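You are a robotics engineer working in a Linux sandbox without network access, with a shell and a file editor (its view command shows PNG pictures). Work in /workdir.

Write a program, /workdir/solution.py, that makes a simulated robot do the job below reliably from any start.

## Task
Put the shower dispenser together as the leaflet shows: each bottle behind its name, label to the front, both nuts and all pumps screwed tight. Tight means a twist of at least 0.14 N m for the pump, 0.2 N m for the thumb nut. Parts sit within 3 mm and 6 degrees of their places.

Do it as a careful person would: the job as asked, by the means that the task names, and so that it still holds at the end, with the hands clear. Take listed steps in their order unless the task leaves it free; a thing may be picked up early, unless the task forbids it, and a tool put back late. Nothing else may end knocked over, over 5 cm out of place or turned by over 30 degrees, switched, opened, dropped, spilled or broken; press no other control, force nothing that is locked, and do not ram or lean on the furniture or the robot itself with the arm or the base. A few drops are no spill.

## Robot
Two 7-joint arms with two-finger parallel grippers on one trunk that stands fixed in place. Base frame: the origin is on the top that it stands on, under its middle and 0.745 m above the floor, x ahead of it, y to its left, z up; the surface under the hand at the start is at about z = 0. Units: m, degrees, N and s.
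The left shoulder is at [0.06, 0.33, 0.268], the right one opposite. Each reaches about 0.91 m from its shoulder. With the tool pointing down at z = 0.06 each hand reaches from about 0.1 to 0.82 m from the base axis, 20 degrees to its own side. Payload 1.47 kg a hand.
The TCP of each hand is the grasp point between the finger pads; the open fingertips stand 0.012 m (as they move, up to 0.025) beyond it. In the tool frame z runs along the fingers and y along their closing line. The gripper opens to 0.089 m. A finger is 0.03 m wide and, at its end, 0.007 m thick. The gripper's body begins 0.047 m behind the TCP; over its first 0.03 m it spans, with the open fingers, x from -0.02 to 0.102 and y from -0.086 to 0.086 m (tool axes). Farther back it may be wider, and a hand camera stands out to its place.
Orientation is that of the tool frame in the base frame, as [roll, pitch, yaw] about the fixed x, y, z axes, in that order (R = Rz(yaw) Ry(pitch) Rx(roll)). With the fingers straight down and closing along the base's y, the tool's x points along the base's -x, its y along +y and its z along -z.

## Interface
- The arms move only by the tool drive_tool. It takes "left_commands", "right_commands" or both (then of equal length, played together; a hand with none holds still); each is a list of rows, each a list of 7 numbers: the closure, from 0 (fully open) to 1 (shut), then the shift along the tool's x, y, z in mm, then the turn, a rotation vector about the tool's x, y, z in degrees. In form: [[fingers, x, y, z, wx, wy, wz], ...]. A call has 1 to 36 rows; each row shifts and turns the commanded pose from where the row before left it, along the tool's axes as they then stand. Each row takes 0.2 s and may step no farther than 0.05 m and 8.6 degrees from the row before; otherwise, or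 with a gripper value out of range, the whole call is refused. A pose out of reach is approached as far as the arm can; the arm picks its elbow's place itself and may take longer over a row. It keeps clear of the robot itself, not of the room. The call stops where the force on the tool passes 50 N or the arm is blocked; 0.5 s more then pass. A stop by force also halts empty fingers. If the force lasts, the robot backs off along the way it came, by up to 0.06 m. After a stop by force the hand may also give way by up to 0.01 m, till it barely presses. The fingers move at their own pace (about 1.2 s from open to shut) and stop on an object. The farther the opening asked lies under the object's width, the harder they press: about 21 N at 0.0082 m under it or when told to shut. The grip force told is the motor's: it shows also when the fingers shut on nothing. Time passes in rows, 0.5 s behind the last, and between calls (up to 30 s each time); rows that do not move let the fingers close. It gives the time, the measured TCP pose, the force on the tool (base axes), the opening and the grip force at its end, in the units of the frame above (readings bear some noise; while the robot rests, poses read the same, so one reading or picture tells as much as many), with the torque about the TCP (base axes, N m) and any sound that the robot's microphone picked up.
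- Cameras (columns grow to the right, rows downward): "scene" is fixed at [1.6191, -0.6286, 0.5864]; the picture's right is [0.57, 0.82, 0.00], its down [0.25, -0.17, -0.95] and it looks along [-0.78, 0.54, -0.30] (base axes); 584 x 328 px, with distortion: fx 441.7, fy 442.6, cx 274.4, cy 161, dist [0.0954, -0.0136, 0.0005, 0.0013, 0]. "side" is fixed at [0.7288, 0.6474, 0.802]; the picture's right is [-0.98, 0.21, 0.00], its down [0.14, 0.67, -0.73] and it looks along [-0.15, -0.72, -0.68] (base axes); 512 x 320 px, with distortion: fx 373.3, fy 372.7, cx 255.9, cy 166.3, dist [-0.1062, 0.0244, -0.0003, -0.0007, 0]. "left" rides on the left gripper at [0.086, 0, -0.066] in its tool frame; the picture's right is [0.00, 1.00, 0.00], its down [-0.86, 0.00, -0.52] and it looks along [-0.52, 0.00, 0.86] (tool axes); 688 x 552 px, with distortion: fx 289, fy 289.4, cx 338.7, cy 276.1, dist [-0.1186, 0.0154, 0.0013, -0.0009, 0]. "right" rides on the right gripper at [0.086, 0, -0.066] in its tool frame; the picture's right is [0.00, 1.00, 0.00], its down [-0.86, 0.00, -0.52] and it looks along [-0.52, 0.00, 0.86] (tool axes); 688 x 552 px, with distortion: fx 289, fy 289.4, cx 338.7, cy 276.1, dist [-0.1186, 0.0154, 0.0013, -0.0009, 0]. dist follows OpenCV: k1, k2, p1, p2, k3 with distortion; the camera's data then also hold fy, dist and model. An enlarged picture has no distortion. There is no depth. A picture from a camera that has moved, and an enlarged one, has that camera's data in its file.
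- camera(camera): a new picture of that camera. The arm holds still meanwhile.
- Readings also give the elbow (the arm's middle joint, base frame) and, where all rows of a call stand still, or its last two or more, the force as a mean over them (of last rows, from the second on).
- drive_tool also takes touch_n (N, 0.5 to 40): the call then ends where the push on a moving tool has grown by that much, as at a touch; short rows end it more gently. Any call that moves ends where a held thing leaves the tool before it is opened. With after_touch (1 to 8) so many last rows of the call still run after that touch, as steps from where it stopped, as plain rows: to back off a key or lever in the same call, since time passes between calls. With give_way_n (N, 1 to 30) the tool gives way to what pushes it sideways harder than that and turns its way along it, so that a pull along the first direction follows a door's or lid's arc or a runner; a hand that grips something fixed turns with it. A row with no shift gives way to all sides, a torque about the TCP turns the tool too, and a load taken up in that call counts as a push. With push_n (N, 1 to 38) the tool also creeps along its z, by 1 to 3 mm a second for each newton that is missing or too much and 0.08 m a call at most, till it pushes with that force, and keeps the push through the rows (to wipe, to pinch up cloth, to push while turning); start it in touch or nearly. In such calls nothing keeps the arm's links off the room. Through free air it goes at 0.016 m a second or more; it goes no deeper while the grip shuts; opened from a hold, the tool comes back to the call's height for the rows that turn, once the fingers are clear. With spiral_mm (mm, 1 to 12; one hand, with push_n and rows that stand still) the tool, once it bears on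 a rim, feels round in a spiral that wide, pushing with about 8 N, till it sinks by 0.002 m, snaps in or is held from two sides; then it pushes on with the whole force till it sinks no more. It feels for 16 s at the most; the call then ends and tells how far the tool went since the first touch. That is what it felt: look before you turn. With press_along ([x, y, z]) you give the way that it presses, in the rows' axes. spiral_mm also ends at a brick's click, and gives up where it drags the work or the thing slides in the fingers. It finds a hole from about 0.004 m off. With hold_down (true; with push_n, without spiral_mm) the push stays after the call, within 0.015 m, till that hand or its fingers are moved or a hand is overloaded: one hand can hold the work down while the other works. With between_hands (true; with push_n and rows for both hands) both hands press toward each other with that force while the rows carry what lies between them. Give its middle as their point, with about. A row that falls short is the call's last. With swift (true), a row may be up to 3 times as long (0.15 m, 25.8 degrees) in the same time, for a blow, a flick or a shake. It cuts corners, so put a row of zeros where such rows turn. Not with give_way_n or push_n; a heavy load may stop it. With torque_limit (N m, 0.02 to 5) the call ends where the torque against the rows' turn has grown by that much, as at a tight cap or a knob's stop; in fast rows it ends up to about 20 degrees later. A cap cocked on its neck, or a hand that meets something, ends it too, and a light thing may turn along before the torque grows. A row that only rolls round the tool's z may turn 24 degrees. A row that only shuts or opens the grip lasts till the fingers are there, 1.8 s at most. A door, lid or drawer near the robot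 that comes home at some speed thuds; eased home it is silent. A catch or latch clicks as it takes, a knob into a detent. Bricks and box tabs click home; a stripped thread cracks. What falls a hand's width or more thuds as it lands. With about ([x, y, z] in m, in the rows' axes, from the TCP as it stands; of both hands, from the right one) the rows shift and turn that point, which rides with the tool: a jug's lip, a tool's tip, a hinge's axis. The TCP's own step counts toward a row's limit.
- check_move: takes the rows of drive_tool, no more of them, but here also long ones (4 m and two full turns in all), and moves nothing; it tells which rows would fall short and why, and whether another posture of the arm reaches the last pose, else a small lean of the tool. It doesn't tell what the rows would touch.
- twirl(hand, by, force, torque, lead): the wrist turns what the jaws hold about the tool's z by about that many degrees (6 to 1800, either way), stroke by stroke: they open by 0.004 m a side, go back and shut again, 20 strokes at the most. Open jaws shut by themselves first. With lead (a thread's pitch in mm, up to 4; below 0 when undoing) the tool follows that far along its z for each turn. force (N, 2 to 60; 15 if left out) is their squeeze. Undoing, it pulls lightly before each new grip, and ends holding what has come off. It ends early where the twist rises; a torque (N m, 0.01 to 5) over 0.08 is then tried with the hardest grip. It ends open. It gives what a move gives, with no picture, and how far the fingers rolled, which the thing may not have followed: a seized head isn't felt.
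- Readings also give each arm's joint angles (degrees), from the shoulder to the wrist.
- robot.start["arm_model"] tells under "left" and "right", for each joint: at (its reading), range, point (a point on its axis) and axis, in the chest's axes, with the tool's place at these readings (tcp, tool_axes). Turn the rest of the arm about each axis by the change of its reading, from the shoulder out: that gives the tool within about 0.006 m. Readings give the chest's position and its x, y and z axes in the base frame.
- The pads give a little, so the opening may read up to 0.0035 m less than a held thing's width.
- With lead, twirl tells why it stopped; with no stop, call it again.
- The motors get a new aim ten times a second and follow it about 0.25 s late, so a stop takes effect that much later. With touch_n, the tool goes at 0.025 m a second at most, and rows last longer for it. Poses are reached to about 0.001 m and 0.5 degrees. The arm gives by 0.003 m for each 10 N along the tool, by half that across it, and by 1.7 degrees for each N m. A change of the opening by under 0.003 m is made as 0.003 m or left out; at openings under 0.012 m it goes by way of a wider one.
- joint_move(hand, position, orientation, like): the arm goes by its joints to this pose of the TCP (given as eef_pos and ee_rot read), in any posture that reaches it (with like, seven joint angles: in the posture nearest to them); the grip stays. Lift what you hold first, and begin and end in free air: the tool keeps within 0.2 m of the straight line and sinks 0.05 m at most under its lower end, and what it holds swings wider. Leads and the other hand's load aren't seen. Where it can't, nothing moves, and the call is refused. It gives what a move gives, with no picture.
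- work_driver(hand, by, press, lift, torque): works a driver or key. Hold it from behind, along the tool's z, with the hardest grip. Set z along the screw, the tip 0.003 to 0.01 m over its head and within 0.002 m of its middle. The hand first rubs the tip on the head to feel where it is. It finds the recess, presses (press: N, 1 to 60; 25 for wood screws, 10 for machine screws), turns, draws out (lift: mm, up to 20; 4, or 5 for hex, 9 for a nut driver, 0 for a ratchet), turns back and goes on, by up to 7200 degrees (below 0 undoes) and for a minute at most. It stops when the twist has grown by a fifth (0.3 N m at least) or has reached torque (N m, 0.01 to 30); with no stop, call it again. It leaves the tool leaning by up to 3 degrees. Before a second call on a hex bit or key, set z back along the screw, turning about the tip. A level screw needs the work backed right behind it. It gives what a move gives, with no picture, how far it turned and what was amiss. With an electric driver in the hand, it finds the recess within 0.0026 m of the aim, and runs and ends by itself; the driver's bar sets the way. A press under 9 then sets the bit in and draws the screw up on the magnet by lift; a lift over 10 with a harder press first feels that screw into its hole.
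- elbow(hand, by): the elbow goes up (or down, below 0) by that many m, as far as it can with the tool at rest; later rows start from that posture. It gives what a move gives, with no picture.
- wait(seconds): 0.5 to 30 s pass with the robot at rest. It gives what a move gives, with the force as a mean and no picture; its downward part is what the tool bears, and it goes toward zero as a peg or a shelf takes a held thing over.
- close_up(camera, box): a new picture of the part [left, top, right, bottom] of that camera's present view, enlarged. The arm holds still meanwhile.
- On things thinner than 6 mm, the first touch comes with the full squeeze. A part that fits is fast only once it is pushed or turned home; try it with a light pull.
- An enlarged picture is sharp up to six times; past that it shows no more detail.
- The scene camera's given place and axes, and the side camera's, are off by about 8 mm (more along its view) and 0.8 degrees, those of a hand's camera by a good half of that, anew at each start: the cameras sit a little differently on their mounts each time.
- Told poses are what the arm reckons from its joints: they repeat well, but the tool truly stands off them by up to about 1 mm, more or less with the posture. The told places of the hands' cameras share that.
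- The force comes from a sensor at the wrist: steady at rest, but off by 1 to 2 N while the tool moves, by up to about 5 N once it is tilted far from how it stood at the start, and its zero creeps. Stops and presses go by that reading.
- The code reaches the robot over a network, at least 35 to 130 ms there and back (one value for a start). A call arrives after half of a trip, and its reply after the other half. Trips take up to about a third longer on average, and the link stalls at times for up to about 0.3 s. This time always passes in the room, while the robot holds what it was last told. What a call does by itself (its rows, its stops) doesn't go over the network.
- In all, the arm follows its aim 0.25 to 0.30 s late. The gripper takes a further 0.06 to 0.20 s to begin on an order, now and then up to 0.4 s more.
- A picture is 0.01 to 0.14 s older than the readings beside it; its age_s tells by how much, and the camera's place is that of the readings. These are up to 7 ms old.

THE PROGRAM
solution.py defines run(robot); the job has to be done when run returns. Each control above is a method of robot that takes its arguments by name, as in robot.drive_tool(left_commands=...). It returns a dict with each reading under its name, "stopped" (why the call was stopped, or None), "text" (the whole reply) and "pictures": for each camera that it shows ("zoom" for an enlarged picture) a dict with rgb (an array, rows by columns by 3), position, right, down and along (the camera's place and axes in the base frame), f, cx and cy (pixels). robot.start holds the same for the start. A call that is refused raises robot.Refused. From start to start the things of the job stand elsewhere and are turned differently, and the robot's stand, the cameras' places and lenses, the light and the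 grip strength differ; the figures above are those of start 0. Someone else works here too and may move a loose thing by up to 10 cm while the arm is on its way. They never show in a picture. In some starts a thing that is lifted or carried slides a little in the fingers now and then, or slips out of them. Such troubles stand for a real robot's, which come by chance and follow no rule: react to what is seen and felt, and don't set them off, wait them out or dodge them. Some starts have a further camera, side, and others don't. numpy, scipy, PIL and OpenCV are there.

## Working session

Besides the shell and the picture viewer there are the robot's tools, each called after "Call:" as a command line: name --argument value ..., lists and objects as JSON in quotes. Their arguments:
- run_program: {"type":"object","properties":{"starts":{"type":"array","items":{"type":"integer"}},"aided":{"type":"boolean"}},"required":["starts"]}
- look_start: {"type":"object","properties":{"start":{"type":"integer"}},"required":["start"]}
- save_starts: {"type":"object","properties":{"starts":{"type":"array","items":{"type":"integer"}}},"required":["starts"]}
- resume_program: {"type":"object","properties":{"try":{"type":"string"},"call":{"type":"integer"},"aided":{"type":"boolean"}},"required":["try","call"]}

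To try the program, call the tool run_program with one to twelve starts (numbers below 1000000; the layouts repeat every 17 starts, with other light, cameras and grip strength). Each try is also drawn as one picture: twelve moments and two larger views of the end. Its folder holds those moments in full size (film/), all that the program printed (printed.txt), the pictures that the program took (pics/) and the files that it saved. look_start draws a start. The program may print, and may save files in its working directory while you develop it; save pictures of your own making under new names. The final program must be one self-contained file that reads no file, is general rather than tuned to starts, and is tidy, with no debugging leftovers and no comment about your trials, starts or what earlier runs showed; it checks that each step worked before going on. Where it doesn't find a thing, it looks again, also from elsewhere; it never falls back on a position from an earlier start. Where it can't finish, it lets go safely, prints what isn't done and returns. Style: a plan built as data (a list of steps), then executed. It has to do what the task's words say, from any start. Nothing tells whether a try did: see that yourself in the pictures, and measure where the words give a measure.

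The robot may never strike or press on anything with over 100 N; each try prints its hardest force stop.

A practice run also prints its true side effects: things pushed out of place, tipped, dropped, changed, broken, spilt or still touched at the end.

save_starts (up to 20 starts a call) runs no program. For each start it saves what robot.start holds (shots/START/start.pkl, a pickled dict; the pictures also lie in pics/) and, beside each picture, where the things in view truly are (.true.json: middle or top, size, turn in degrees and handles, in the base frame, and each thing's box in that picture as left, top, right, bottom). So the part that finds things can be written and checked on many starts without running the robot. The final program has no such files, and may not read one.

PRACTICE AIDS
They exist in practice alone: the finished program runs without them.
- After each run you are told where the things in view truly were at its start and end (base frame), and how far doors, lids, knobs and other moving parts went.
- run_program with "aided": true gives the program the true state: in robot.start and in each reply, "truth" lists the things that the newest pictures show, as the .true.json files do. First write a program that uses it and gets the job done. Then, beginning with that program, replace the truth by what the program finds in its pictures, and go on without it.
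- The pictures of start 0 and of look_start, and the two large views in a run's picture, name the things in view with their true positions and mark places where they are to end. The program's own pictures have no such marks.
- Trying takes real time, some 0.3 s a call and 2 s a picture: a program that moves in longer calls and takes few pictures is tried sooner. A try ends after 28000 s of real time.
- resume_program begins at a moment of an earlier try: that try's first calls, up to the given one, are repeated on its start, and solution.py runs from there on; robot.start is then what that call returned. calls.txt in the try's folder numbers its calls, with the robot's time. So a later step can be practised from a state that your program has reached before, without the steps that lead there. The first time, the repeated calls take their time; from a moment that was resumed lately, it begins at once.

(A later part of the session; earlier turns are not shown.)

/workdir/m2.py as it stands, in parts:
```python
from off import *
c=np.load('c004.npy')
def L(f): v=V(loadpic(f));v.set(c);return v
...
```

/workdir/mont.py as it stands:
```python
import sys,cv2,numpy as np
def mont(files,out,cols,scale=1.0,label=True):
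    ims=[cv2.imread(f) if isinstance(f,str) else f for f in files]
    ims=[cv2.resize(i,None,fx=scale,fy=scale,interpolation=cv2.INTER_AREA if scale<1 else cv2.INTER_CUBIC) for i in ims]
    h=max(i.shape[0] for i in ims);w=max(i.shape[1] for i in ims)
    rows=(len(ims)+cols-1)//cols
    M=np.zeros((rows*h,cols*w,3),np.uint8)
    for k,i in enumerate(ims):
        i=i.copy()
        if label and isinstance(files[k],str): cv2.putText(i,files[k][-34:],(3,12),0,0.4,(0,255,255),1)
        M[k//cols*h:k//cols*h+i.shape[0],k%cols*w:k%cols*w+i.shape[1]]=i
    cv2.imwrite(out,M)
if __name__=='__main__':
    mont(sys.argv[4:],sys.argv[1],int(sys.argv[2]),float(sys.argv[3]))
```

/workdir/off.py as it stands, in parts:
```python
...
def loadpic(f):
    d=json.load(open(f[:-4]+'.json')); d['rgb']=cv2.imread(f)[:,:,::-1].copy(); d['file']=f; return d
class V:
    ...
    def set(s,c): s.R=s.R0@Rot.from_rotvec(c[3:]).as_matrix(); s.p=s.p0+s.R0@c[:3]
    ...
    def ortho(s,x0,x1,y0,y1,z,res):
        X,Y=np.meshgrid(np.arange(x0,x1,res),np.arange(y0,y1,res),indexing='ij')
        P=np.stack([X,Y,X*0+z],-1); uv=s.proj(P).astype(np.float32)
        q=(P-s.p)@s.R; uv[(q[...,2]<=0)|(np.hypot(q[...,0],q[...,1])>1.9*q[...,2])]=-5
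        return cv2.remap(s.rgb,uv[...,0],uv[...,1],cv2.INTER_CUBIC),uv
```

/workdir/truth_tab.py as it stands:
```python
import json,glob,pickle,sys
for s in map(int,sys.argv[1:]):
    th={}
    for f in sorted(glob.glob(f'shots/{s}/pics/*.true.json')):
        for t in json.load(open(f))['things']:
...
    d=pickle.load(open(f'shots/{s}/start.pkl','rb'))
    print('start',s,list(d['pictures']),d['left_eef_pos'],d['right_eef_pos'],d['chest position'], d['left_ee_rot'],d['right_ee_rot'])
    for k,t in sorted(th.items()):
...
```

View /workdir/v/a.png

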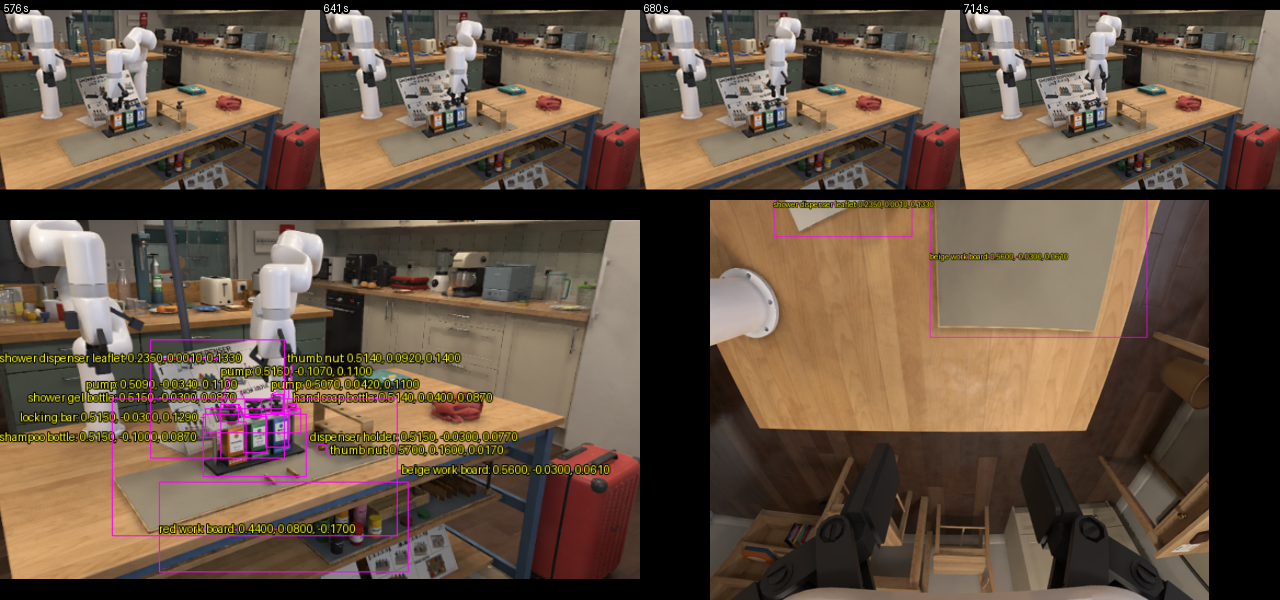

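```bash
cd /workdir; df -h . | tail -1; mkdir -p src
cat > src/a_base.py <<'E'
"""Assemble the shower dispenser: three bottles, the locking bar, two thumb nuts, three pumps.

Poses are 4x4 matrices in the base frame. A part's frame has its origin under the middle of its
foot, z up and x toward its front (name plates, label, nozzle). Lengths in m, angles in degrees.
"""
from dataclasses import dataclass, field
from itertools import combinations, product

import cv2
import numpy as np
from scipy.optimize import least_squares
from scipy.spatial.transform import Rotation

# ---------------------------------------------------------------- dimensions of the kit

BASE_HALF, BASE_TOP = (0.045, 0.140), 0.012
POCKET_YS, POCKET_HALF, POCKET_TOP = (-0.07, 0.0, 0.07), 0.031, 0.037
POST_YS, POST_RADIUS, POST_TOP, STUD_TOP = (-0.122, 0.122), 0.007, 0.117, 0.136
BOTTLE_HALF, BOTTLE_SHOULDER, BOTTLE_TOP = 0.025, 0.105, 0.131
NECK_RADIUS, MOUTH_RADIUS = 0.012, 0.0095
BAR_HALF, BAR_THICK, BAR_REST = (0.022, 0.137), 0.006, 0.012
NUT_RADIUS, NUT_HEIGHT = 0.0125, 0.016
COLLAR_RADIUS, COLLAR_HEIGHT, HEAD_RADIUS, PUMP_TOP = 0.0162, 0.016, 0.0115, 0.040
NOZZLE_REACH, TUBE_LENGTH, RACK_TOP = 0.032, 0.100, 0.112

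# ---------------------------------------------------------------- the robot

FULL_OPENING = 0.0888
SHOULDER = {"left": np.array([0.06, 0.33, 0.268]), "right": np.array([0.06, -0.33, 0.268])}
WRIST_RANGE = 150
UP = np.array([0.0, 0.0, 1.0])
DOWN = np.diag([1.0, -1.0, -1.0, 1.0])


class Setback(Exception):
    """A step did not work out this time; it may be tried again."""


def wrap(angle):
    return (angle + 180) % 360 - 180


def norm(vector):
    return float(np.linalg.norm(vector))


def pose(position=(0, 0, 0), turn=(0, 0, 0)):
    """Pose from a position and a rotation vector."""
    out = np.eye(4)
    out[:3, :3] = Rotation.from_rotvec(turn, degrees=True).as_matrix()
    out[:3, 3] = position
    return out


def upright(position, yaw):
    return pose(position, (0, 0, yaw))


def raised(frame, height):
    return pose(UP * height) @ frame


def inverse(frame):
    return np.linalg.inv(frame)


def apply(frame, points):
    return np.asarray(points, float) @ frame[:3, :3].T + frame[:3, 3]


def turn_of(frame):
    return Rotation.from_matrix(frame[:3, :3]).as_rotvec(degrees=True)


def heading(frame):
    """Turn about the vertical that is left when the tilt is taken out."""
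    return float(np.degrees(np.arctan2(frame[1, 0] - frame[0, 1], frame[0, 0] + frame[1, 1])))


def tilt(frame):
    return float(np.degrees(np.arccos(np.clip(frame[2, 2], -1, 1))))


def tool_pose(position, yaw, lean=(0, 0, 0)):
    """Fingers down, the camera toward yaw, then leant about the tool's own axes."""
    return upright(position, yaw) @ DOWN @ pose(turn=lean)


def tool_yaw(tool):
    return heading(tool @ DOWN)


def tool_lean(tool):
    return turn_of(inverse(tool_pose((0, 0, 0), tool_yaw(tool))) @ tool)


def fingertip_reach(opening):
    """How far the fingertips stand beyond the TCP; the linkage swings on an arc."""
    return -0.0308 + np.sqrt(0.055 ** 2 - ((opening - 0.018) / 2) ** 2)

E
cat > src/b_arm.py <<'E'

# ---------------------------------------------------------------- moving

class Link:
    """The connection to the robot, with its latest readings."""

    def __init__(self, robot):
        self.robot = robot
        self.state = robot.start

    def act(self, control, **arguments):
        try:
            self.state = getattr(self.robot, control)(**arguments)
        except self.robot.Refused as refusal:
            raise Setback(f"{control} was refused: {refusal}") from None
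        return self.state


class Arm:
    def __init__(self, link, name):
        self.link, self.name = link, name
        self.side = 1 if name == "left" else -1
        self.closure = 0.0
        self.aim = self.tool
        self.mount = np.zeros(6)

    def read(self, key):
        return np.array(self.link.state[f"{self.name}_{key}"], float)

    @property
    def tool(self):
        turn = Rotation.from_euler("xyz", self.read("ee_rot"), degrees=True)
        return pose(self.read("eef_pos"), turn.as_rotvec(degrees=True))

    @property
    def position(self):
        return self.read("eef_pos")

    @property
    def opening(self):
        return float(self.read("opening"))

    def azimuth(self, position):
        """The tool's yaw at which the last joint is in the middle of its range."""
        offset = np.asarray(position) - SHOULDER[self.name]
        return float(np.degrees(np.arctan2(offset[1], offset[0])))

    def wrist_turn(self, tool):
        return wrap(tool_yaw(tool) - self.azimuth(tool[:3, 3]))

    @property
    def yaw(self):
        """The aimed yaw, counted on past a half turn as the last joint counts it."""
        rough = self.azimuth(self.position) + self.side * self.read("joint angles")[6]
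        return rough + wrap(tool_yaw(self.aim) - rough)

    def spare_reach(self, tool):
        axis = tool[:3, 2]
        flange = tool[:3, 3] - 0.247 * axis - SHOULDER[self.name]
        along = flange @ axis
        across = norm(flange - along * axis) - 0.076
        return min(0.640 - np.hypot(along, across), across - 0.10)

    def reaches(self, tool):
        return self.spare_reach(tool) > 0 and abs(self.wrist_turn(tool)) <= WRIST_RANGE

    def run(self, control, **arguments):
        """Call a control that leaves the aim where the tool is."""
        reply = self.link.act(control, **arguments)
        self.aim = self.tool
        return reply

    def drive(self, rows, **options):
        """Play rows of [shift in m, turn]; returns why they were stopped, or None."""
        for first in range(0, len(rows), 36):
            part = np.array(rows[first:first + 36], float)
            commands = [[self.closure, *(row[:3] * 1000).tolist(), *row[3:].tolist()] for row in part]
            aim = self.aim
            stopped = self.run("drive_tool", **{f"{self.name}_commands": commands}, **options)["stopped"]
            if stopped:
                return stopped
            for row in part:
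                aim = aim @ pose(row[:3], row[3:])
            # The readings scatter about the aim, so they correct it only in part.
            slip = inverse(self.aim) @ aim
            if norm(slip[:3, 3]) < 0.002 and norm(turn_of(slip)) < 1:
                self.aim = self.aim @ pose(0.7 * slip[:3, 3], 0.7 * turn_of(slip))
        return None

    def rows_through(self, targets, speed, spin, yaw=None):
        """Rows along straight legs; the wrist takes the way round that its range allows."""
        rows, here, yaw_here = [], self.aim, self.yaw
        for target in targets:
            yaw_there = self.azimuth(target[:3, 3]) + self.wrist_turn(target) if yaw is None else yaw
            if abs(wrap(yaw_there - yaw_here)) < 20 and abs(self.wrist_turn(target)) > WRIST_RANGE:
                yaw_there = yaw_here + wrap(yaw_there - yaw_here)
            start = np.r_[here[:3, 3], yaw_here, tool_lean(here)]
            change = np.r_[target[:3, 3], yaw_there, tool_lean(target)] - start
            angle = abs(change[3]) + norm(change[4:])
            count = max(1, int(np.ceil(max(norm(change[:3]) / speed, angle / spin) / 0.2)))
            weights = np.r_[0.5, np.ones(count - 1), 0.5] if count > 1 else np.ones(1)
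            for share in np.cumsum(weights) / weights.sum():
                values = start + share * change
                there = tool_pose(values[:3], values[3], values[4:])
                step = inverse(here) @ there
                rows.append(np.r_[step[:3, 3], turn_of(step)])
                here = there
            yaw_here = yaw_there
        return rows

    def move(self, *targets, speed=0.2, yaw=None, brisk=False):
        """Move through free air and make sure of arriving."""
        rows = self.rows_through(targets, speed, 90 if brisk else 42, yaw)
        stopped = self.drive(rows + [np.zeros(6)], **({"swift": True} if brisk else {}))
        miss = inverse(targets[-1]) @ self.tool
        if stopped or norm(miss[:3, 3]) > 0.004 or norm(turn_of(miss)) > 2:
            raise Setback(f"the {self.name} hand did not arrive: {stopped or 'out of reach'}")

    def approach(self, target, touch, speed=0.025):
        """Move slowly until something is touched; tells whether it was."""
        return self.drive(self.rows_through([target], speed, 20), touch_n=touch) is not None

    def set_opening(self, opening):
        """Have the fingers go to this opening during the next move."""
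        self.closure = float(np.clip(1 - opening / FULL_OPENING, 0, 1))

    def grip(self, opening=0.0):
        self.set_opening(opening)
        self.drive([np.zeros(6)])

    def straighten(self):
        """Bring the elbow up over the line from the shoulder to the hand."""
        like = [-self.side * self.azimuth(self.position), 10, 0, 90, 0, 80,
                self.side * self.wrist_turn(self.tool)]
        self.run("joint_move", hand=self.name, position=self.position.tolist(),
                 orientation=self.read("ee_rot").tolist(), like=[float(a) for a in like])

E
cat > src/c_space.py <<'E'

# ---------------------------------------------------------------- free space

def block(low, high, spacing=0.01):
    """Points over the faces of a box."""
    axes = [np.linspace(a, b, max(2, int(np.ceil(abs(b - a) / spacing)) + 1)) for a, b in zip(low, high)]
    points = np.array(list(product(*axes)))
    return points[(np.isclose(points, low) | np.isclose(points, high)).any(axis=1)]


def ring(radius, z, count=24):
    angle = np.linspace(0, 2 * np.pi, count, endpoint=False)
    return np.c_[radius * np.cos(angle), radius * np.sin(angle), np.full(count, z)]


def hand_points(opening):
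    """The outline of the hand in the tool frame."""
    inner, tip = opening / 2, fingertip_reach(opening)
    knuckle = np.array([0, np.interp(opening, [0, 0.045, 0.089], [0.055, 0.071, 0.087]),
                        np.interp(opening, [0, 0.045, 0.089], [-0.041, -0.047, -0.069])])
    links = np.linspace([0, inner + 0.016, tip - 0.042], knuckle, 6)
    finger = np.vstack([block((-0.016, inner, tip - 0.04), (0.016, inner + 0.007, tip)),
                        block((-0.010, inner + 0.007, tip - 0.04), (0.010, inner + 0.013, tip - 0.01)),
                        links + (0.008, 0, 0), links - (0.008, 0, 0)])
    round_slice = np.sign(ring(1, 0, 32)) * np.abs(ring(1, 0, 32)) ** 0.6
    body = [round_slice * (np.interp(z, [-0.145, -0.047], [0.036, 0.024]), 0.051, 0) + (0, 0, z)
            for z in np.linspace(-0.145, -0.047, 8)]
    return np.vstack([finger, finger * (1, -1, 1), *body,
                      block((-0.02, -0.04, -0.048), (0.02, 0.04, -0.047)),
                      block((-0.056, -0.018, -0.119), (-0.033, 0.018, -0.081), 0.013),
                      block((0.074, -0.014, -0.097), (0.109, 0.014, -0.062), 0.013),
                      np.linspace((0.036, 0, -0.118), (0.08, 0, -0.087), 6),
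                      ring(0.052, -0.16), ring(0.05, -0.20), ring(0.06, -0.24)])


def box(frame, low, high):
    low, high = np.array(low, float), np.array(high, float)
    return inverse(frame @ pose((low + high) / 2)), (high - low) / 2


def clearance(points, boxes):
    """The least distance from the points to the boxes, below zero where one is inside."""
    least = 1.0
    for into, half in boxes:
        beyond = np.abs(apply(into, points)) - half
        distance = np.linalg.norm(np.maximum(beyond, 0), axis=1) + np.minimum(beyond.max(axis=1), 0)
        least = min(least, float(distance.min()))
    return least


SOLIDS = {
    "bottle": [((-BOTTLE_HALF, -BOTTLE_HALF, 0), (BOTTLE_HALF, BOTTLE_HALF, BOTTLE_SHOULDER)),
               ((-NECK_RADIUS, -NECK_RADIUS, BOTTLE_SHOULDER), (NECK_RADIUS, NECK_RADIUS, BOTTLE_TOP))],
    "bar": [((-BAR_HALF[0], -BAR_HALF[1], 0), (BAR_HALF[0], BAR_HALF[1], BAR_THICK))],
    "nut": [((-0.011, -0.011, 0), (0.011, 0.011, NUT_HEIGHT))],
    "pump": [((-0.015, -0.015, 0), (0.015, 0.015, COLLAR_HEIGHT)),
             ((-0.011, -0.011, COLLAR_HEIGHT), (0.011, 0.011, PUMP_TOP)),
             ((0, -0.004, 0.032), (NOZZLE_REACH, 0.004, 0.038)),
             ((-0.003, -0.003, -TUBE_LENGTH), (0.003, 0.003, 0))],
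    "holder": [((-BASE_HALF[0], -BASE_HALF[1], 0), (BASE_HALF[0], BASE_HALF[1], BASE_TOP)),
               ((-POCKET_HALF, -0.101, 0), (POCKET_HALF, 0.101, POCKET_TOP)),
               *[((-POST_RADIUS, y - POST_RADIUS, 0), (POST_RADIUS, y + POST_RADIUS, POST_TOP)) for y in POST_YS],
               *[((-0.003, y - 0.003, 0), (0.003, y + 0.003, STUD_TOP)) for y in POST_YS]],
    "rack": [((-0.021, -0.118, 0), (0.021, 0.118, RACK_TOP))],
}


def solids(kind, frame):
    return [box(frame, low, high) for low, high in SOLIDS[kind]]

E
python3 - <<'E'
from off import *
c=np.load('c004.npy')
import glob
fs=sorted(glob.glob('runs/004_start0/pics/*_right.png'))
v=V(loadpic('runs/004_start0/pics/066_right.png'));v.set(c)
o,_=v.ortho(0.40,0.72,0.18,0.32,0.121,0.0005)
v=V(loadpic('runs/004_start0/pics/066_right.png'));v.set(c)
o2,_=v.ortho(0.40,0.72,0.18,0.32,0.009,0.0005)
im=np.hstack([o,o2])[:,:,::-1].copy()
for x in range(0,640,40): im[x,::3]=(0,255,0); cv2.putText(im,str(400+x//2),(0,x),0,0.35,(0,255,255))
for y in range(0,560,40): im[::3,y]=(0,255,0); cv2.putText(im,str(180+(y%280)//2),(y,630),0,0.35,(0,255,255))
cv2.imwrite('v/a.png',im)
E
```

```text
/dev/vda        252G  1.6G   80G   2% /
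```

View /workdir/v/a.png

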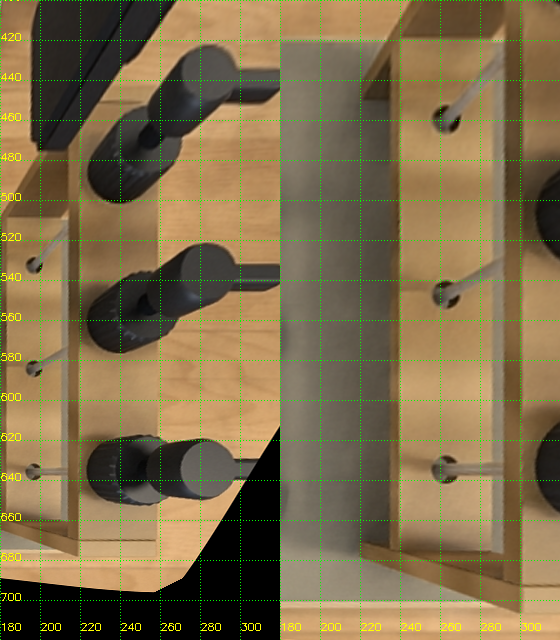

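```bash
cd /workdir && ls -la . src runs shots | head -100 && cat src/a_base.py
```

```text
.:
total 84
drwxr-xr-x  8 agent agent 4096 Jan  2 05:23 .
drwxr-xr-x 22 root  root  4096 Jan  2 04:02 ..
-rw-r--r--  1 agent agent 1642 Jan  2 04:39 ba0.py
-rw-r--r--  1 agent agent  176 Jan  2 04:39 c004.npy
-rw-r--r--  1 agent agent 2550 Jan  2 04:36 lib0.py
-rw-r--r--  1 agent agent 3915 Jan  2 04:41 lib1.py
-rw-r--r--  1 agent agent 1221 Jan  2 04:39 m1.py
-rw-r--r--  1 agent agent 2248 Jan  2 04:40 m2.py
-rw-r--r--  1 agent agent  809 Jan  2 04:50 m3.py
-rw-r--r--  1 agent agent  750 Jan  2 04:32 mont.py
-rw-r--r--  1 agent agent 1659 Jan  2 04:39 off.py
drwxr-xr-x  2 agent agent 4096 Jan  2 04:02 pics
drwxr-xr-x 14 agent agent 4096 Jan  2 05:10 runs
drwxr-xr-x 19 agent agent 4096 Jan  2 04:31 shots
-rw-r--r--  1 agent agent 5668 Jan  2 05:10 solution.py
drwxr-xr-x  2 agent agent 4096 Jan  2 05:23 src
drwxr-xr-x  3 agent agent 4096 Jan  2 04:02 start0
-rw-r--r--  1 agent agent  655 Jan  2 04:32 truth_tab.py
drwxr-xr-x  2 agent agent 4096 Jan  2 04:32 v

runs:
total 56
drwxr-xr-x 14 agent agent 4096 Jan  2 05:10 .
drwxr-xr-x  8 agent agent 4096 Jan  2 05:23 ..
drwxr-xr-x  4 agent agent 4096 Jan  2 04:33 002_start0
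drwxr-xr-x  4 agent agent 4096 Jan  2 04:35 003_start0
drwxr-xr-x  4 agent agent 4096 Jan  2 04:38 004_start0
drwxr-xr-x  4 agent agent 4096 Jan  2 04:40 005_start0
drwxr-xr-x  4 agent agent 4096 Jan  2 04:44 006_start0
drwxr-xr-x  4 agent agent 4096 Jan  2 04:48 007_start0
drwxr-xr-x  4 agent agent 4096 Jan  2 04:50 008_start0
drwxr-xr-x  4 agent agent 4096 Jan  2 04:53 009_start0
drwxr-xr-x  4 agent agent 4096 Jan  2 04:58 010_start0
drwxr-xr-x  4 agent agent 4096 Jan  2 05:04 011_start0
drwxr-xr-x  4 agent agent 4096 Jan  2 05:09 012_start0
drwxr-xr-x  4 agent agent 4096 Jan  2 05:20 013_start0

shots:
total 76
drwxr-xr-x 19 agent agent 4096 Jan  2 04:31 .
drwxr-xr-x  8 agent agent 4096 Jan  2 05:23 ..
drwxr-xr-x  3 agent agent 4096 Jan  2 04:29 0
drwxr-xr-x  3 agent agent 4096 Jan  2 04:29 1
drwxr-xr-x  3 agent agent 4096 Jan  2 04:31 10
drwxr-xr-x  3 agent agent 4096 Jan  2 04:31 11
drwxr-xr-x  3 agent agent 4096 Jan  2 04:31 12
drwxr-xr-x  3 agent agent 4096 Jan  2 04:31 13
drwxr-xr-x  3 agent agent 4096 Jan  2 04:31 14
drwxr-xr-x  3 agent agent 4096 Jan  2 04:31 15
drwxr-xr-x  3 agent agent 4096 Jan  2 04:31 16
drwxr-xr-x  3 agent agent 4096 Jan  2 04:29 2
drwxr-xr-x  3 agent agent 4096 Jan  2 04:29 3
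drwxr-xr-x  3 agent agent 4096 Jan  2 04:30 4
drwxr-xr-x  3 agent agent 4096 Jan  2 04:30 5
drwxr-xr-x  3 agent agent 4096 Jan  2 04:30 6
drwxr-xr-x  3 agent agent 4096 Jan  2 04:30 7
drwxr-xr-x  3 agent agent 4096 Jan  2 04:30 8
drwxr-xr-x  3 agent agent 4096 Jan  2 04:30 9

src:
total 24
drwxr-xr-x 2 agent agent 4096 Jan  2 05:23 .
drwxr-xr-x 8 agent agent 4096 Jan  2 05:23 ..
-rw-r--r-- 1 agent agent 3046 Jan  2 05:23 a_base.py
-rw-r--r-- 1 agent agent 5967 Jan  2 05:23 b_arm.py
-rw-r--r-- 1 agent agent 3623 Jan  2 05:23 c_space.py
"""Assemble the shower dispenser: three bottles, the locking bar, two thumb nuts, three pumps.

Poses are 4x4 matrices in the base frame. A part's frame has its origin under the middle of its
foot, z up and x toward its front (name plates, label, nozzle). Lengths in m, angles in degrees.
"""
from dataclasses import dataclass, field
from itertools import combinations, product

import cv2
import numpy as np
from scipy.optimize import least_squares
from scipy.spatial.transform import Rotation

# ---------------------------------------------------------------- dimensions of the kit

BASE_HALF, BASE_TOP = (0.045, 0.140), 0.012
POCKET_YS, POCKET_HALF, POCKET_TOP = (-0.07, 0.0, 0.07), 0.031, 0.037
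POST_YS, POST_RADIUS, POST_TOP, STUD_TOP = (-0.122, 0.122), 0.007, 0.117, 0.136
BOTTLE_HALF, BOTTLE_SHOULDER, BOTTLE_TOP = 0.025, 0.105, 0.131
NECK_RADIUS, MOUTH_RADIUS = 0.012, 0.0095
BAR_HALF, BAR_THICK, BAR_REST = (0.022, 0.137), 0.006, 0.012
NUT_RADIUS, NUT_HEIGHT = 0.0125, 0.016
COLLAR_RADIUS, COLLAR_HEIGHT, HEAD_RADIUS, PUMP_TOP = 0.0162, 0.016, 0.0115, 0.040
NOZZLE_REACH, TUBE_LENGTH, RACK_TOP = 0.032, 0.100, 0.112

# ---------------------------------------------------------------- the robot

FULL_OPENING = 0.0888
SHOULDER = {"left": np.array([0.06, 0.33, 0.268]), "right": np.array([0.06, -0.33, 0.268])}
WRIST_RANGE = 150
UP = np.array([0.0, 0.0, 1.0])
DOWN = np.diag([1.0, -1.0, -1.0, 1.0])


class Setback(Exception):
    """A step did not work out this time; it may be tried again."""


def wrap(angle):
    return (angle + 180) % 360 - 180


def norm(vector):
    return float(np.linalg.norm(vector))


def pose(position=(0, 0, 0), turn=(0, 0, 0)):
    """Pose from a position and a rotation vector."""
    out = np.eye(4)
    out[:3, :3] = Rotation.from_rotvec(turn, degrees=True).as_matrix()
    out[:3, 3] = position
    return out


def upright(position, yaw):
    return pose(position, (0, 0, yaw))


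def raised(frame, height):
    return pose(UP * height) @ frame


def inverse(frame):
    return np.linalg.inv(frame)


def apply(frame, points):
    return np.asarray(points, float) @ frame[:3, :3].T + frame[:3, 3]


def turn_of(frame):
    return Rotation.from_matrix(frame[:3, :3]).as_rotvec(degrees=True)


def heading(frame):
    """Turn about the vertical that is left when the tilt is taken out."""
    return float(np.degrees(np.arctan2(frame[1, 0] - frame[0, 1], frame[0, 0] + frame[1, 1])))


def tilt(frame):
    return float(np.degrees(np.arccos(np.clip(frame[2, 2], -1, 1))))


def tool_pose(position, yaw, lean=(0, 0, 0)):
    """Fingers down, the camera toward yaw, then leant about the tool's own axes."""
    return upright(position, yaw) @ DOWN @ pose(turn=lean)


def tool_yaw(tool):
    return heading(tool @ DOWN)


def tool_lean(tool):
    return turn_of(inverse(tool_pose((0, 0, 0), tool_yaw(tool))) @ tool)


def fingertip_reach(opening):
    """How far the fingertips stand beyond the TCP; the linkage swings on an arc."""
    return -0.0308 + np.sqrt(0.055 ** 2 - ((opening - 0.018) / 2) ** 2)
```

```bash
cd /workdir && cat src/b_arm.py && cat src/c_space.py && cat off.py && cat ba0.py && cat truth_tab.py && nproc && free -g
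```

```text
# ---------------------------------------------------------------- moving

class Link:
    """The connection to the robot, with its latest readings."""

    def __init__(self, robot):
        self.robot = robot
        self.state = robot.start

    def act(self, control, **arguments):
        try:
            self.state = getattr(self.robot, control)(**arguments)
        except self.robot.Refused as refusal:
            raise Setback(f"{control} was refused: {refusal}") from None
        return self.state


class Arm:
    def __init__(self, link, name):
        self.link, self.name = link, name
        self.side = 1 if name == "left" else -1
        self.closure = 0.0
        self.aim = self.tool
        self.mount = np.zeros(6)

    def read(self, key):
        return np.array(self.link.state[f"{self.name}_{key}"], float)

    @property
    def tool(self):
        turn = Rotation.from_euler("xyz", self.read("ee_rot"), degrees=True)
        return pose(self.read("eef_pos"), turn.as_rotvec(degrees=True))

    @property
    def position(self):
        return self.read("eef_pos")

    @property
    def opening(self):
        return float(self.read("opening"))

    def azimuth(self, position):
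        """The tool's yaw at which the last joint is in the middle of its range."""
        offset = np.asarray(position) - SHOULDER[self.name]
        return float(np.degrees(np.arctan2(offset[1], offset[0])))

    def wrist_turn(self, tool):
        return wrap(tool_yaw(tool) - self.azimuth(tool[:3, 3]))

    @property
    def yaw(self):
        """The aimed yaw, counted on past a half turn as the last joint counts it."""
        rough = self.azimuth(self.position) + self.side * self.read("joint angles")[6]
        return rough + wrap(tool_yaw(self.aim) - rough)

    def spare_reach(self, tool):
        axis = tool[:3, 2]
        flange = tool[:3, 3] - 0.247 * axis - SHOULDER[self.name]
        along = flange @ axis
        across = norm(flange - along * axis) - 0.076
        return min(0.640 - np.hypot(along, across), across - 0.10)

    def reaches(self, tool):
        return self.spare_reach(tool) > 0 and abs(self.wrist_turn(tool)) <= WRIST_RANGE

    def run(self, control, **arguments):
        """Call a control that leaves the aim where the tool is."""
        reply = self.link.act(control, **arguments)
        self.aim = self.tool
        return reply

    def drive(self, rows, **options):
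        """Play rows of [shift in m, turn]; returns why they were stopped, or None."""
        for first in range(0, len(rows), 36):
            part = np.array(rows[first:first + 36], float)
            commands = [[self.closure, *(row[:3] * 1000).tolist(), *row[3:].tolist()] for row in part]
            aim = self.aim
            stopped = self.run("drive_tool", **{f"{self.name}_commands": commands}, **options)["stopped"]
            if stopped:
                return stopped
            for row in part:
                aim = aim @ pose(row[:3], row[3:])
            # The readings scatter about the aim, so they correct it only in part.
            slip = inverse(self.aim) @ aim
            if norm(slip[:3, 3]) < 0.002 and norm(turn_of(slip)) < 1:
                self.aim = self.aim @ pose(0.7 * slip[:3, 3], 0.7 * turn_of(slip))
        return None

    def rows_through(self, targets, speed, spin, yaw=None):
        """Rows along straight legs; the wrist takes the way round that its range allows."""
        rows, here, yaw_here = [], self.aim, self.yaw
        for target in targets:
            yaw_there = self.azimuth(target[:3, 3]) + self.wrist_turn(target) if yaw is None else yaw
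            if abs(wrap(yaw_there - yaw_here)) < 20 and abs(self.wrist_turn(target)) > WRIST_RANGE:
                yaw_there = yaw_here + wrap(yaw_there - yaw_here)
            start = np.r_[here[:3, 3], yaw_here, tool_lean(here)]
            change = np.r_[target[:3, 3], yaw_there, tool_lean(target)] - start
            angle = abs(change[3]) + norm(change[4:])
            count = max(1, int(np.ceil(max(norm(change[:3]) / speed, angle / spin) / 0.2)))
            weights = np.r_[0.5, np.ones(count - 1), 0.5] if count > 1 else np.ones(1)
            for share in np.cumsum(weights) / weights.sum():
                values = start + share * change
                there = tool_pose(values[:3], values[3], values[4:])
                step = inverse(here) @ there
                rows.append(np.r_[step[:3, 3], turn_of(step)])
                here = there
            yaw_here = yaw_there
        return rows

    def move(self, *targets, speed=0.2, yaw=None, brisk=False):
        """Move through free air and make sure of arriving."""
        rows = self.rows_through(targets, speed, 90 if brisk else 42, yaw)
        stopped = self.drive(rows + [np.zeros(6)], **({"swift": True} if brisk else {}))
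        miss = inverse(targets[-1]) @ self.tool
        if stopped or norm(miss[:3, 3]) > 0.004 or norm(turn_of(miss)) > 2:
            raise Setback(f"the {self.name} hand did not arrive: {stopped or 'out of reach'}")

    def approach(self, target, touch, speed=0.025):
        """Move slowly until something is touched; tells whether it was."""
        return self.drive(self.rows_through([target], speed, 20), touch_n=touch) is not None

    def set_opening(self, opening):
        """Have the fingers go to this opening during the next move."""
        self.closure = float(np.clip(1 - opening / FULL_OPENING, 0, 1))

    def grip(self, opening=0.0):
        self.set_opening(opening)
        self.drive([np.zeros(6)])

    def straighten(self):
        """Bring the elbow up over the line from the shoulder to the hand."""
        like = [-self.side * self.azimuth(self.position), 10, 0, 90, 0, 80,
                self.side * self.wrist_turn(self.tool)]
        self.run("joint_move", hand=self.name, position=self.position.tolist(),
                 orientation=self.read("ee_rot").tolist(), like=[float(a) for a in like])


# ---------------------------------------------------------------- free space

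def block(low, high, spacing=0.01):
    """Points over the faces of a box."""
    axes = [np.linspace(a, b, max(2, int(np.ceil(abs(b - a) / spacing)) + 1)) for a, b in zip(low, high)]
    points = np.array(list(product(*axes)))
    return points[(np.isclose(points, low) | np.isclose(points, high)).any(axis=1)]


def ring(radius, z, count=24):
    angle = np.linspace(0, 2 * np.pi, count, endpoint=False)
    return np.c_[radius * np.cos(angle), radius * np.sin(angle), np.full(count, z)]


def hand_points(opening):
    """The outline of the hand in the tool frame."""
    inner, tip = opening / 2, fingertip_reach(opening)
    knuckle = np.array([0, np.interp(opening, [0, 0.045, 0.089], [0.055, 0.071, 0.087]),
                        np.interp(opening, [0, 0.045, 0.089], [-0.041, -0.047, -0.069])])
    links = np.linspace([0, inner + 0.016, tip - 0.042], knuckle, 6)
    finger = np.vstack([block((-0.016, inner, tip - 0.04), (0.016, inner + 0.007, tip)),
                        block((-0.010, inner + 0.007, tip - 0.04), (0.010, inner + 0.013, tip - 0.01)),
                        links + (0.008, 0, 0), links - (0.008, 0, 0)])
    round_slice = np.sign(ring(1, 0, 32)) * np.abs(ring(1, 0, 32)) ** 0.6
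    body = [round_slice * (np.interp(z, [-0.145, -0.047], [0.036, 0.024]), 0.051, 0) + (0, 0, z)
            for z in np.linspace(-0.145, -0.047, 8)]
    return np.vstack([finger, finger * (1, -1, 1), *body,
                      block((-0.02, -0.04, -0.048), (0.02, 0.04, -0.047)),
                      block((-0.056, -0.018, -0.119), (-0.033, 0.018, -0.081), 0.013),
                      block((0.074, -0.014, -0.097), (0.109, 0.014, -0.062), 0.013),
                      np.linspace((0.036, 0, -0.118), (0.08, 0, -0.087), 6),
                      ring(0.052, -0.16), ring(0.05, -0.20), ring(0.06, -0.24)])


def box(frame, low, high):
    low, high = np.array(low, float), np.array(high, float)
    return inverse(frame @ pose((low + high) / 2)), (high - low) / 2


def clearance(points, boxes):
    """The least distance from the points to the boxes, below zero where one is inside."""
    least = 1.0
    for into, half in boxes:
        beyond = np.abs(apply(into, points)) - half
        distance = np.linalg.norm(np.maximum(beyond, 0), axis=1) + np.minimum(beyond.max(axis=1), 0)
        least = min(least, float(distance.min()))
    return least


SOLIDS = {
    "bottle": [((-BOTTLE_HALF, -BOTTLE_HALF, 0), (BOTTLE_HALF, BOTTLE_HALF, BOTTLE_SHOULDER)),
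               ((-NECK_RADIUS, -NECK_RADIUS, BOTTLE_SHOULDER), (NECK_RADIUS, NECK_RADIUS, BOTTLE_TOP))],
    "bar": [((-BAR_HALF[0], -BAR_HALF[1], 0), (BAR_HALF[0], BAR_HALF[1], BAR_THICK))],
    "nut": [((-0.011, -0.011, 0), (0.011, 0.011, NUT_HEIGHT))],
    "pump": [((-0.015, -0.015, 0), (0.015, 0.015, COLLAR_HEIGHT)),
             ((-0.011, -0.011, COLLAR_HEIGHT), (0.011, 0.011, PUMP_TOP)),
             ((0, -0.004, 0.032), (NOZZLE_REACH, 0.004, 0.038)),
             ((-0.003, -0.003, -TUBE_LENGTH), (0.003, 0.003, 0))],
    "holder": [((-BASE_HALF[0], -BASE_HALF[1], 0), (BASE_HALF[0], BASE_HALF[1], BASE_TOP)),
               ((-POCKET_HALF, -0.101, 0), (POCKET_HALF, 0.101, POCKET_TOP)),
               *[((-POST_RADIUS, y - POST_RADIUS, 0), (POST_RADIUS, y + POST_RADIUS, POST_TOP)) for y in POST_YS],
               *[((-0.003, y - 0.003, 0), (0.003, y + 0.003, STUD_TOP)) for y in POST_YS]],
    "rack": [((-0.021, -0.118, 0), (0.021, 0.118, RACK_TOP))],
}


def solids(kind, frame):
    return [box(frame, low, high) for low, high in SOLIDS[kind]]

import numpy as np, cv2, json, glob
from scipy.spatial.transform import Rotation as Rot
from scipy.optimize import least_squares
def loadpic(f):
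    d=json.load(open(f[:-4]+'.json')); d['rgb']=cv2.imread(f)[:,:,::-1].copy(); d['file']=f; return d
class V:
    def __init__(s,d):
        s.d=d; s.rgb=d['rgb']; R=np.array([d['right'],d['down'],d['along']],float).T
        u,_,vt=np.linalg.svd(R); s.R0=u@vt; s.p0=np.array(d['position'],float)
        s.K=np.array([[d['f'],0,d['cx']],[0,d.get('fy',d['f']),d['cy']],[0,0,1.]]); s.D=np.array(d.get('dist',[0]*5),float)
        s.set(np.zeros(6))
    def set(s,c): s.R=s.R0@Rot.from_rotvec(c[3:]).as_matrix(); s.p=s.p0+s.R0@c[:3]
    def proj(s,P):
        q=(np.asarray(P,float)-s.p)@s.R; x=q[...,0]/q[...,2]; y=q[...,1]/q[...,2]; r=x*x+y*y; k1,k2,p1,p2,k3=s.D
        g=1+r*(k1+r*(k2+r*k3))
        return np.stack([s.K[0,0]*(x*g+2*p1*x*y+p2*(r+2*x*x))+s.K[0,2],s.K[1,1]*(y*g+p1*(r+2*y*y)+2*p2*x*y)+s.K[1,2]],-1)
    def norm(s,uv):
        uv=np.asarray(uv,float).reshape(-1,1,2)
        n=cv2.undistortPointsIter(uv,s.K,s.D,None,None,(3,40,1e-9)).reshape(-1,2)
        return np.c_[n,np.ones(len(n))]
    def ray(s,uv): r=s.norm(uv)@s.R.T; return r/np.linalg.norm(r,axis=1)[:,None]
    def hit(s,uv,z):
        r=s.ray(uv); return s.p+r*((z-s.p[2])/r[:,2])[:,None]
    def ortho(s,x0,x1,y0,y1,z,res):
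        X,Y=np.meshgrid(np.arange(x0,x1,res),np.arange(y0,y1,res),indexing='ij')
        P=np.stack([X,Y,X*0+z],-1); uv=s.proj(P).astype(np.float32)
        q=(P-s.p)@s.R; uv[(q[...,2]<=0)|(np.hypot(q[...,0],q[...,1])>1.9*q[...,2])]=-5
        return cv2.remap(s.rgb,uv[...,0],uv[...,1],cv2.INTER_CUBIC),uv
from off import *
import sys,itertools
fs=sorted(glob.glob(sys.argv[1]+'/pics/*_right.png'))[1:20]
vs=[V(loadpic(f)) for f in fs]
sift=cv2.SIFT_create(contrastThreshold=0.015)
F=[]
for v in vs:
    o,uv=v.ortho(0.15,0.75,-0.5,0.45,0.02,0.001)
    m=((uv[...,0]>3)&(uv[...,1]>3)&(uv[...,0]<684)&(uv[...,1]<340)).astype(np.uint8)
    k,d=sift.detectAndCompute(cv2.cvtColor(o,cv2.COLOR_RGB2GRAY),cv2.erode(m,np.ones((9,9))))
    pt=np.array([q.pt for q in k])-0.25
    P=np.c_[0.15+pt[:,1]*0.001,-0.5+pt[:,0]*0.001,np.full(len(pt),0.02)]
    F.append((P,v.norm(v.proj(P)),d))
M=[]
bf=cv2.BFMatcher()
for i,j in itertools.combinations(range(len(vs)),2):
    for a,b in bf.knnMatch(F[i][2],F[j][2],k=2):
        if a.distance<0.7*b.distance and np.linalg.norm(F[i][0][a.queryIdx]-F[j][0][a.trainIdx])<0.04: M.append((i,j,F[i][1][a.queryIdx],F[j][1][a.trainIdx]))
I=np.array([m[0] for m in M]);J=np.array([m[1] for m in M]);A=np.array([m[2] for m in M]);B=np.array([m[3] for m in M])
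print(len(M))
def tri(c):
    for v in vs:v.set(c)
    R=np.array([v.R for v in vs]);p=np.array([v.p for v in vs])
    a=np.einsum('nij,nj->ni',R[I],A);b=np.einsum('nij,nj->ni',R[J],B)
    n=np.cross(a,b);nn=np.linalg.norm(n,axis=1);d=p[J]-p[I]
    ta=np.einsum('ni,ni->n',np.cross(d,b),n)/nn**2
    return np.einsum('ni,ni->n',d,n)/nn*1000,p[I]+a*ta[:,None]
r=least_squares(lambda c:np.r_[tri(c)[0],c[:3]/0.005*0.3,c[3:]/0.008*0.3],np.zeros(6),loss='cauchy',f_scale=0.5,x_scale=0.001)
print(r.x[:3]*1000,np.degrees(r.x[3:]),np.percentile(abs(r.fun),[50,80,90]))
e,P=tri(r.x); g=abs(e)<1
print(np.histogram(P[g,2]*1000,np.arange(-6,32,1)))
np.save('c004.npy',r.x)
import json,glob,pickle,sys
for s in map(int,sys.argv[1:]):
    th={}
    for f in sorted(glob.glob(f'shots/{s}/pics/*.true.json')):
        for t in json.load(open(f))['things']:
            th[(t['name'],tuple(t.get('centre',())))]=t
    d=pickle.load(open(f'shots/{s}/start.pkl','rb'))
    print('start',s,list(d['pictures']),d['left_eef_pos'],d['right_eef_pos'],d['chest position'], d['left_ee_rot'],d['right_ee_rot'])
    for k,t in sorted(th.items()):
        print('   ',t['name'],t.get('centre'),t.get('size'),t.get('yaw'),t.get('foot_top_z'), {k:v for k,v in t.items() if k not in ('name','centre','size','yaw','foot_top_z','box','tilt')} or '')
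2
               total        used        free      shared  buff/cache   available
Mem:               3           0           3           0           0           3
Swap:              0           0           0
```

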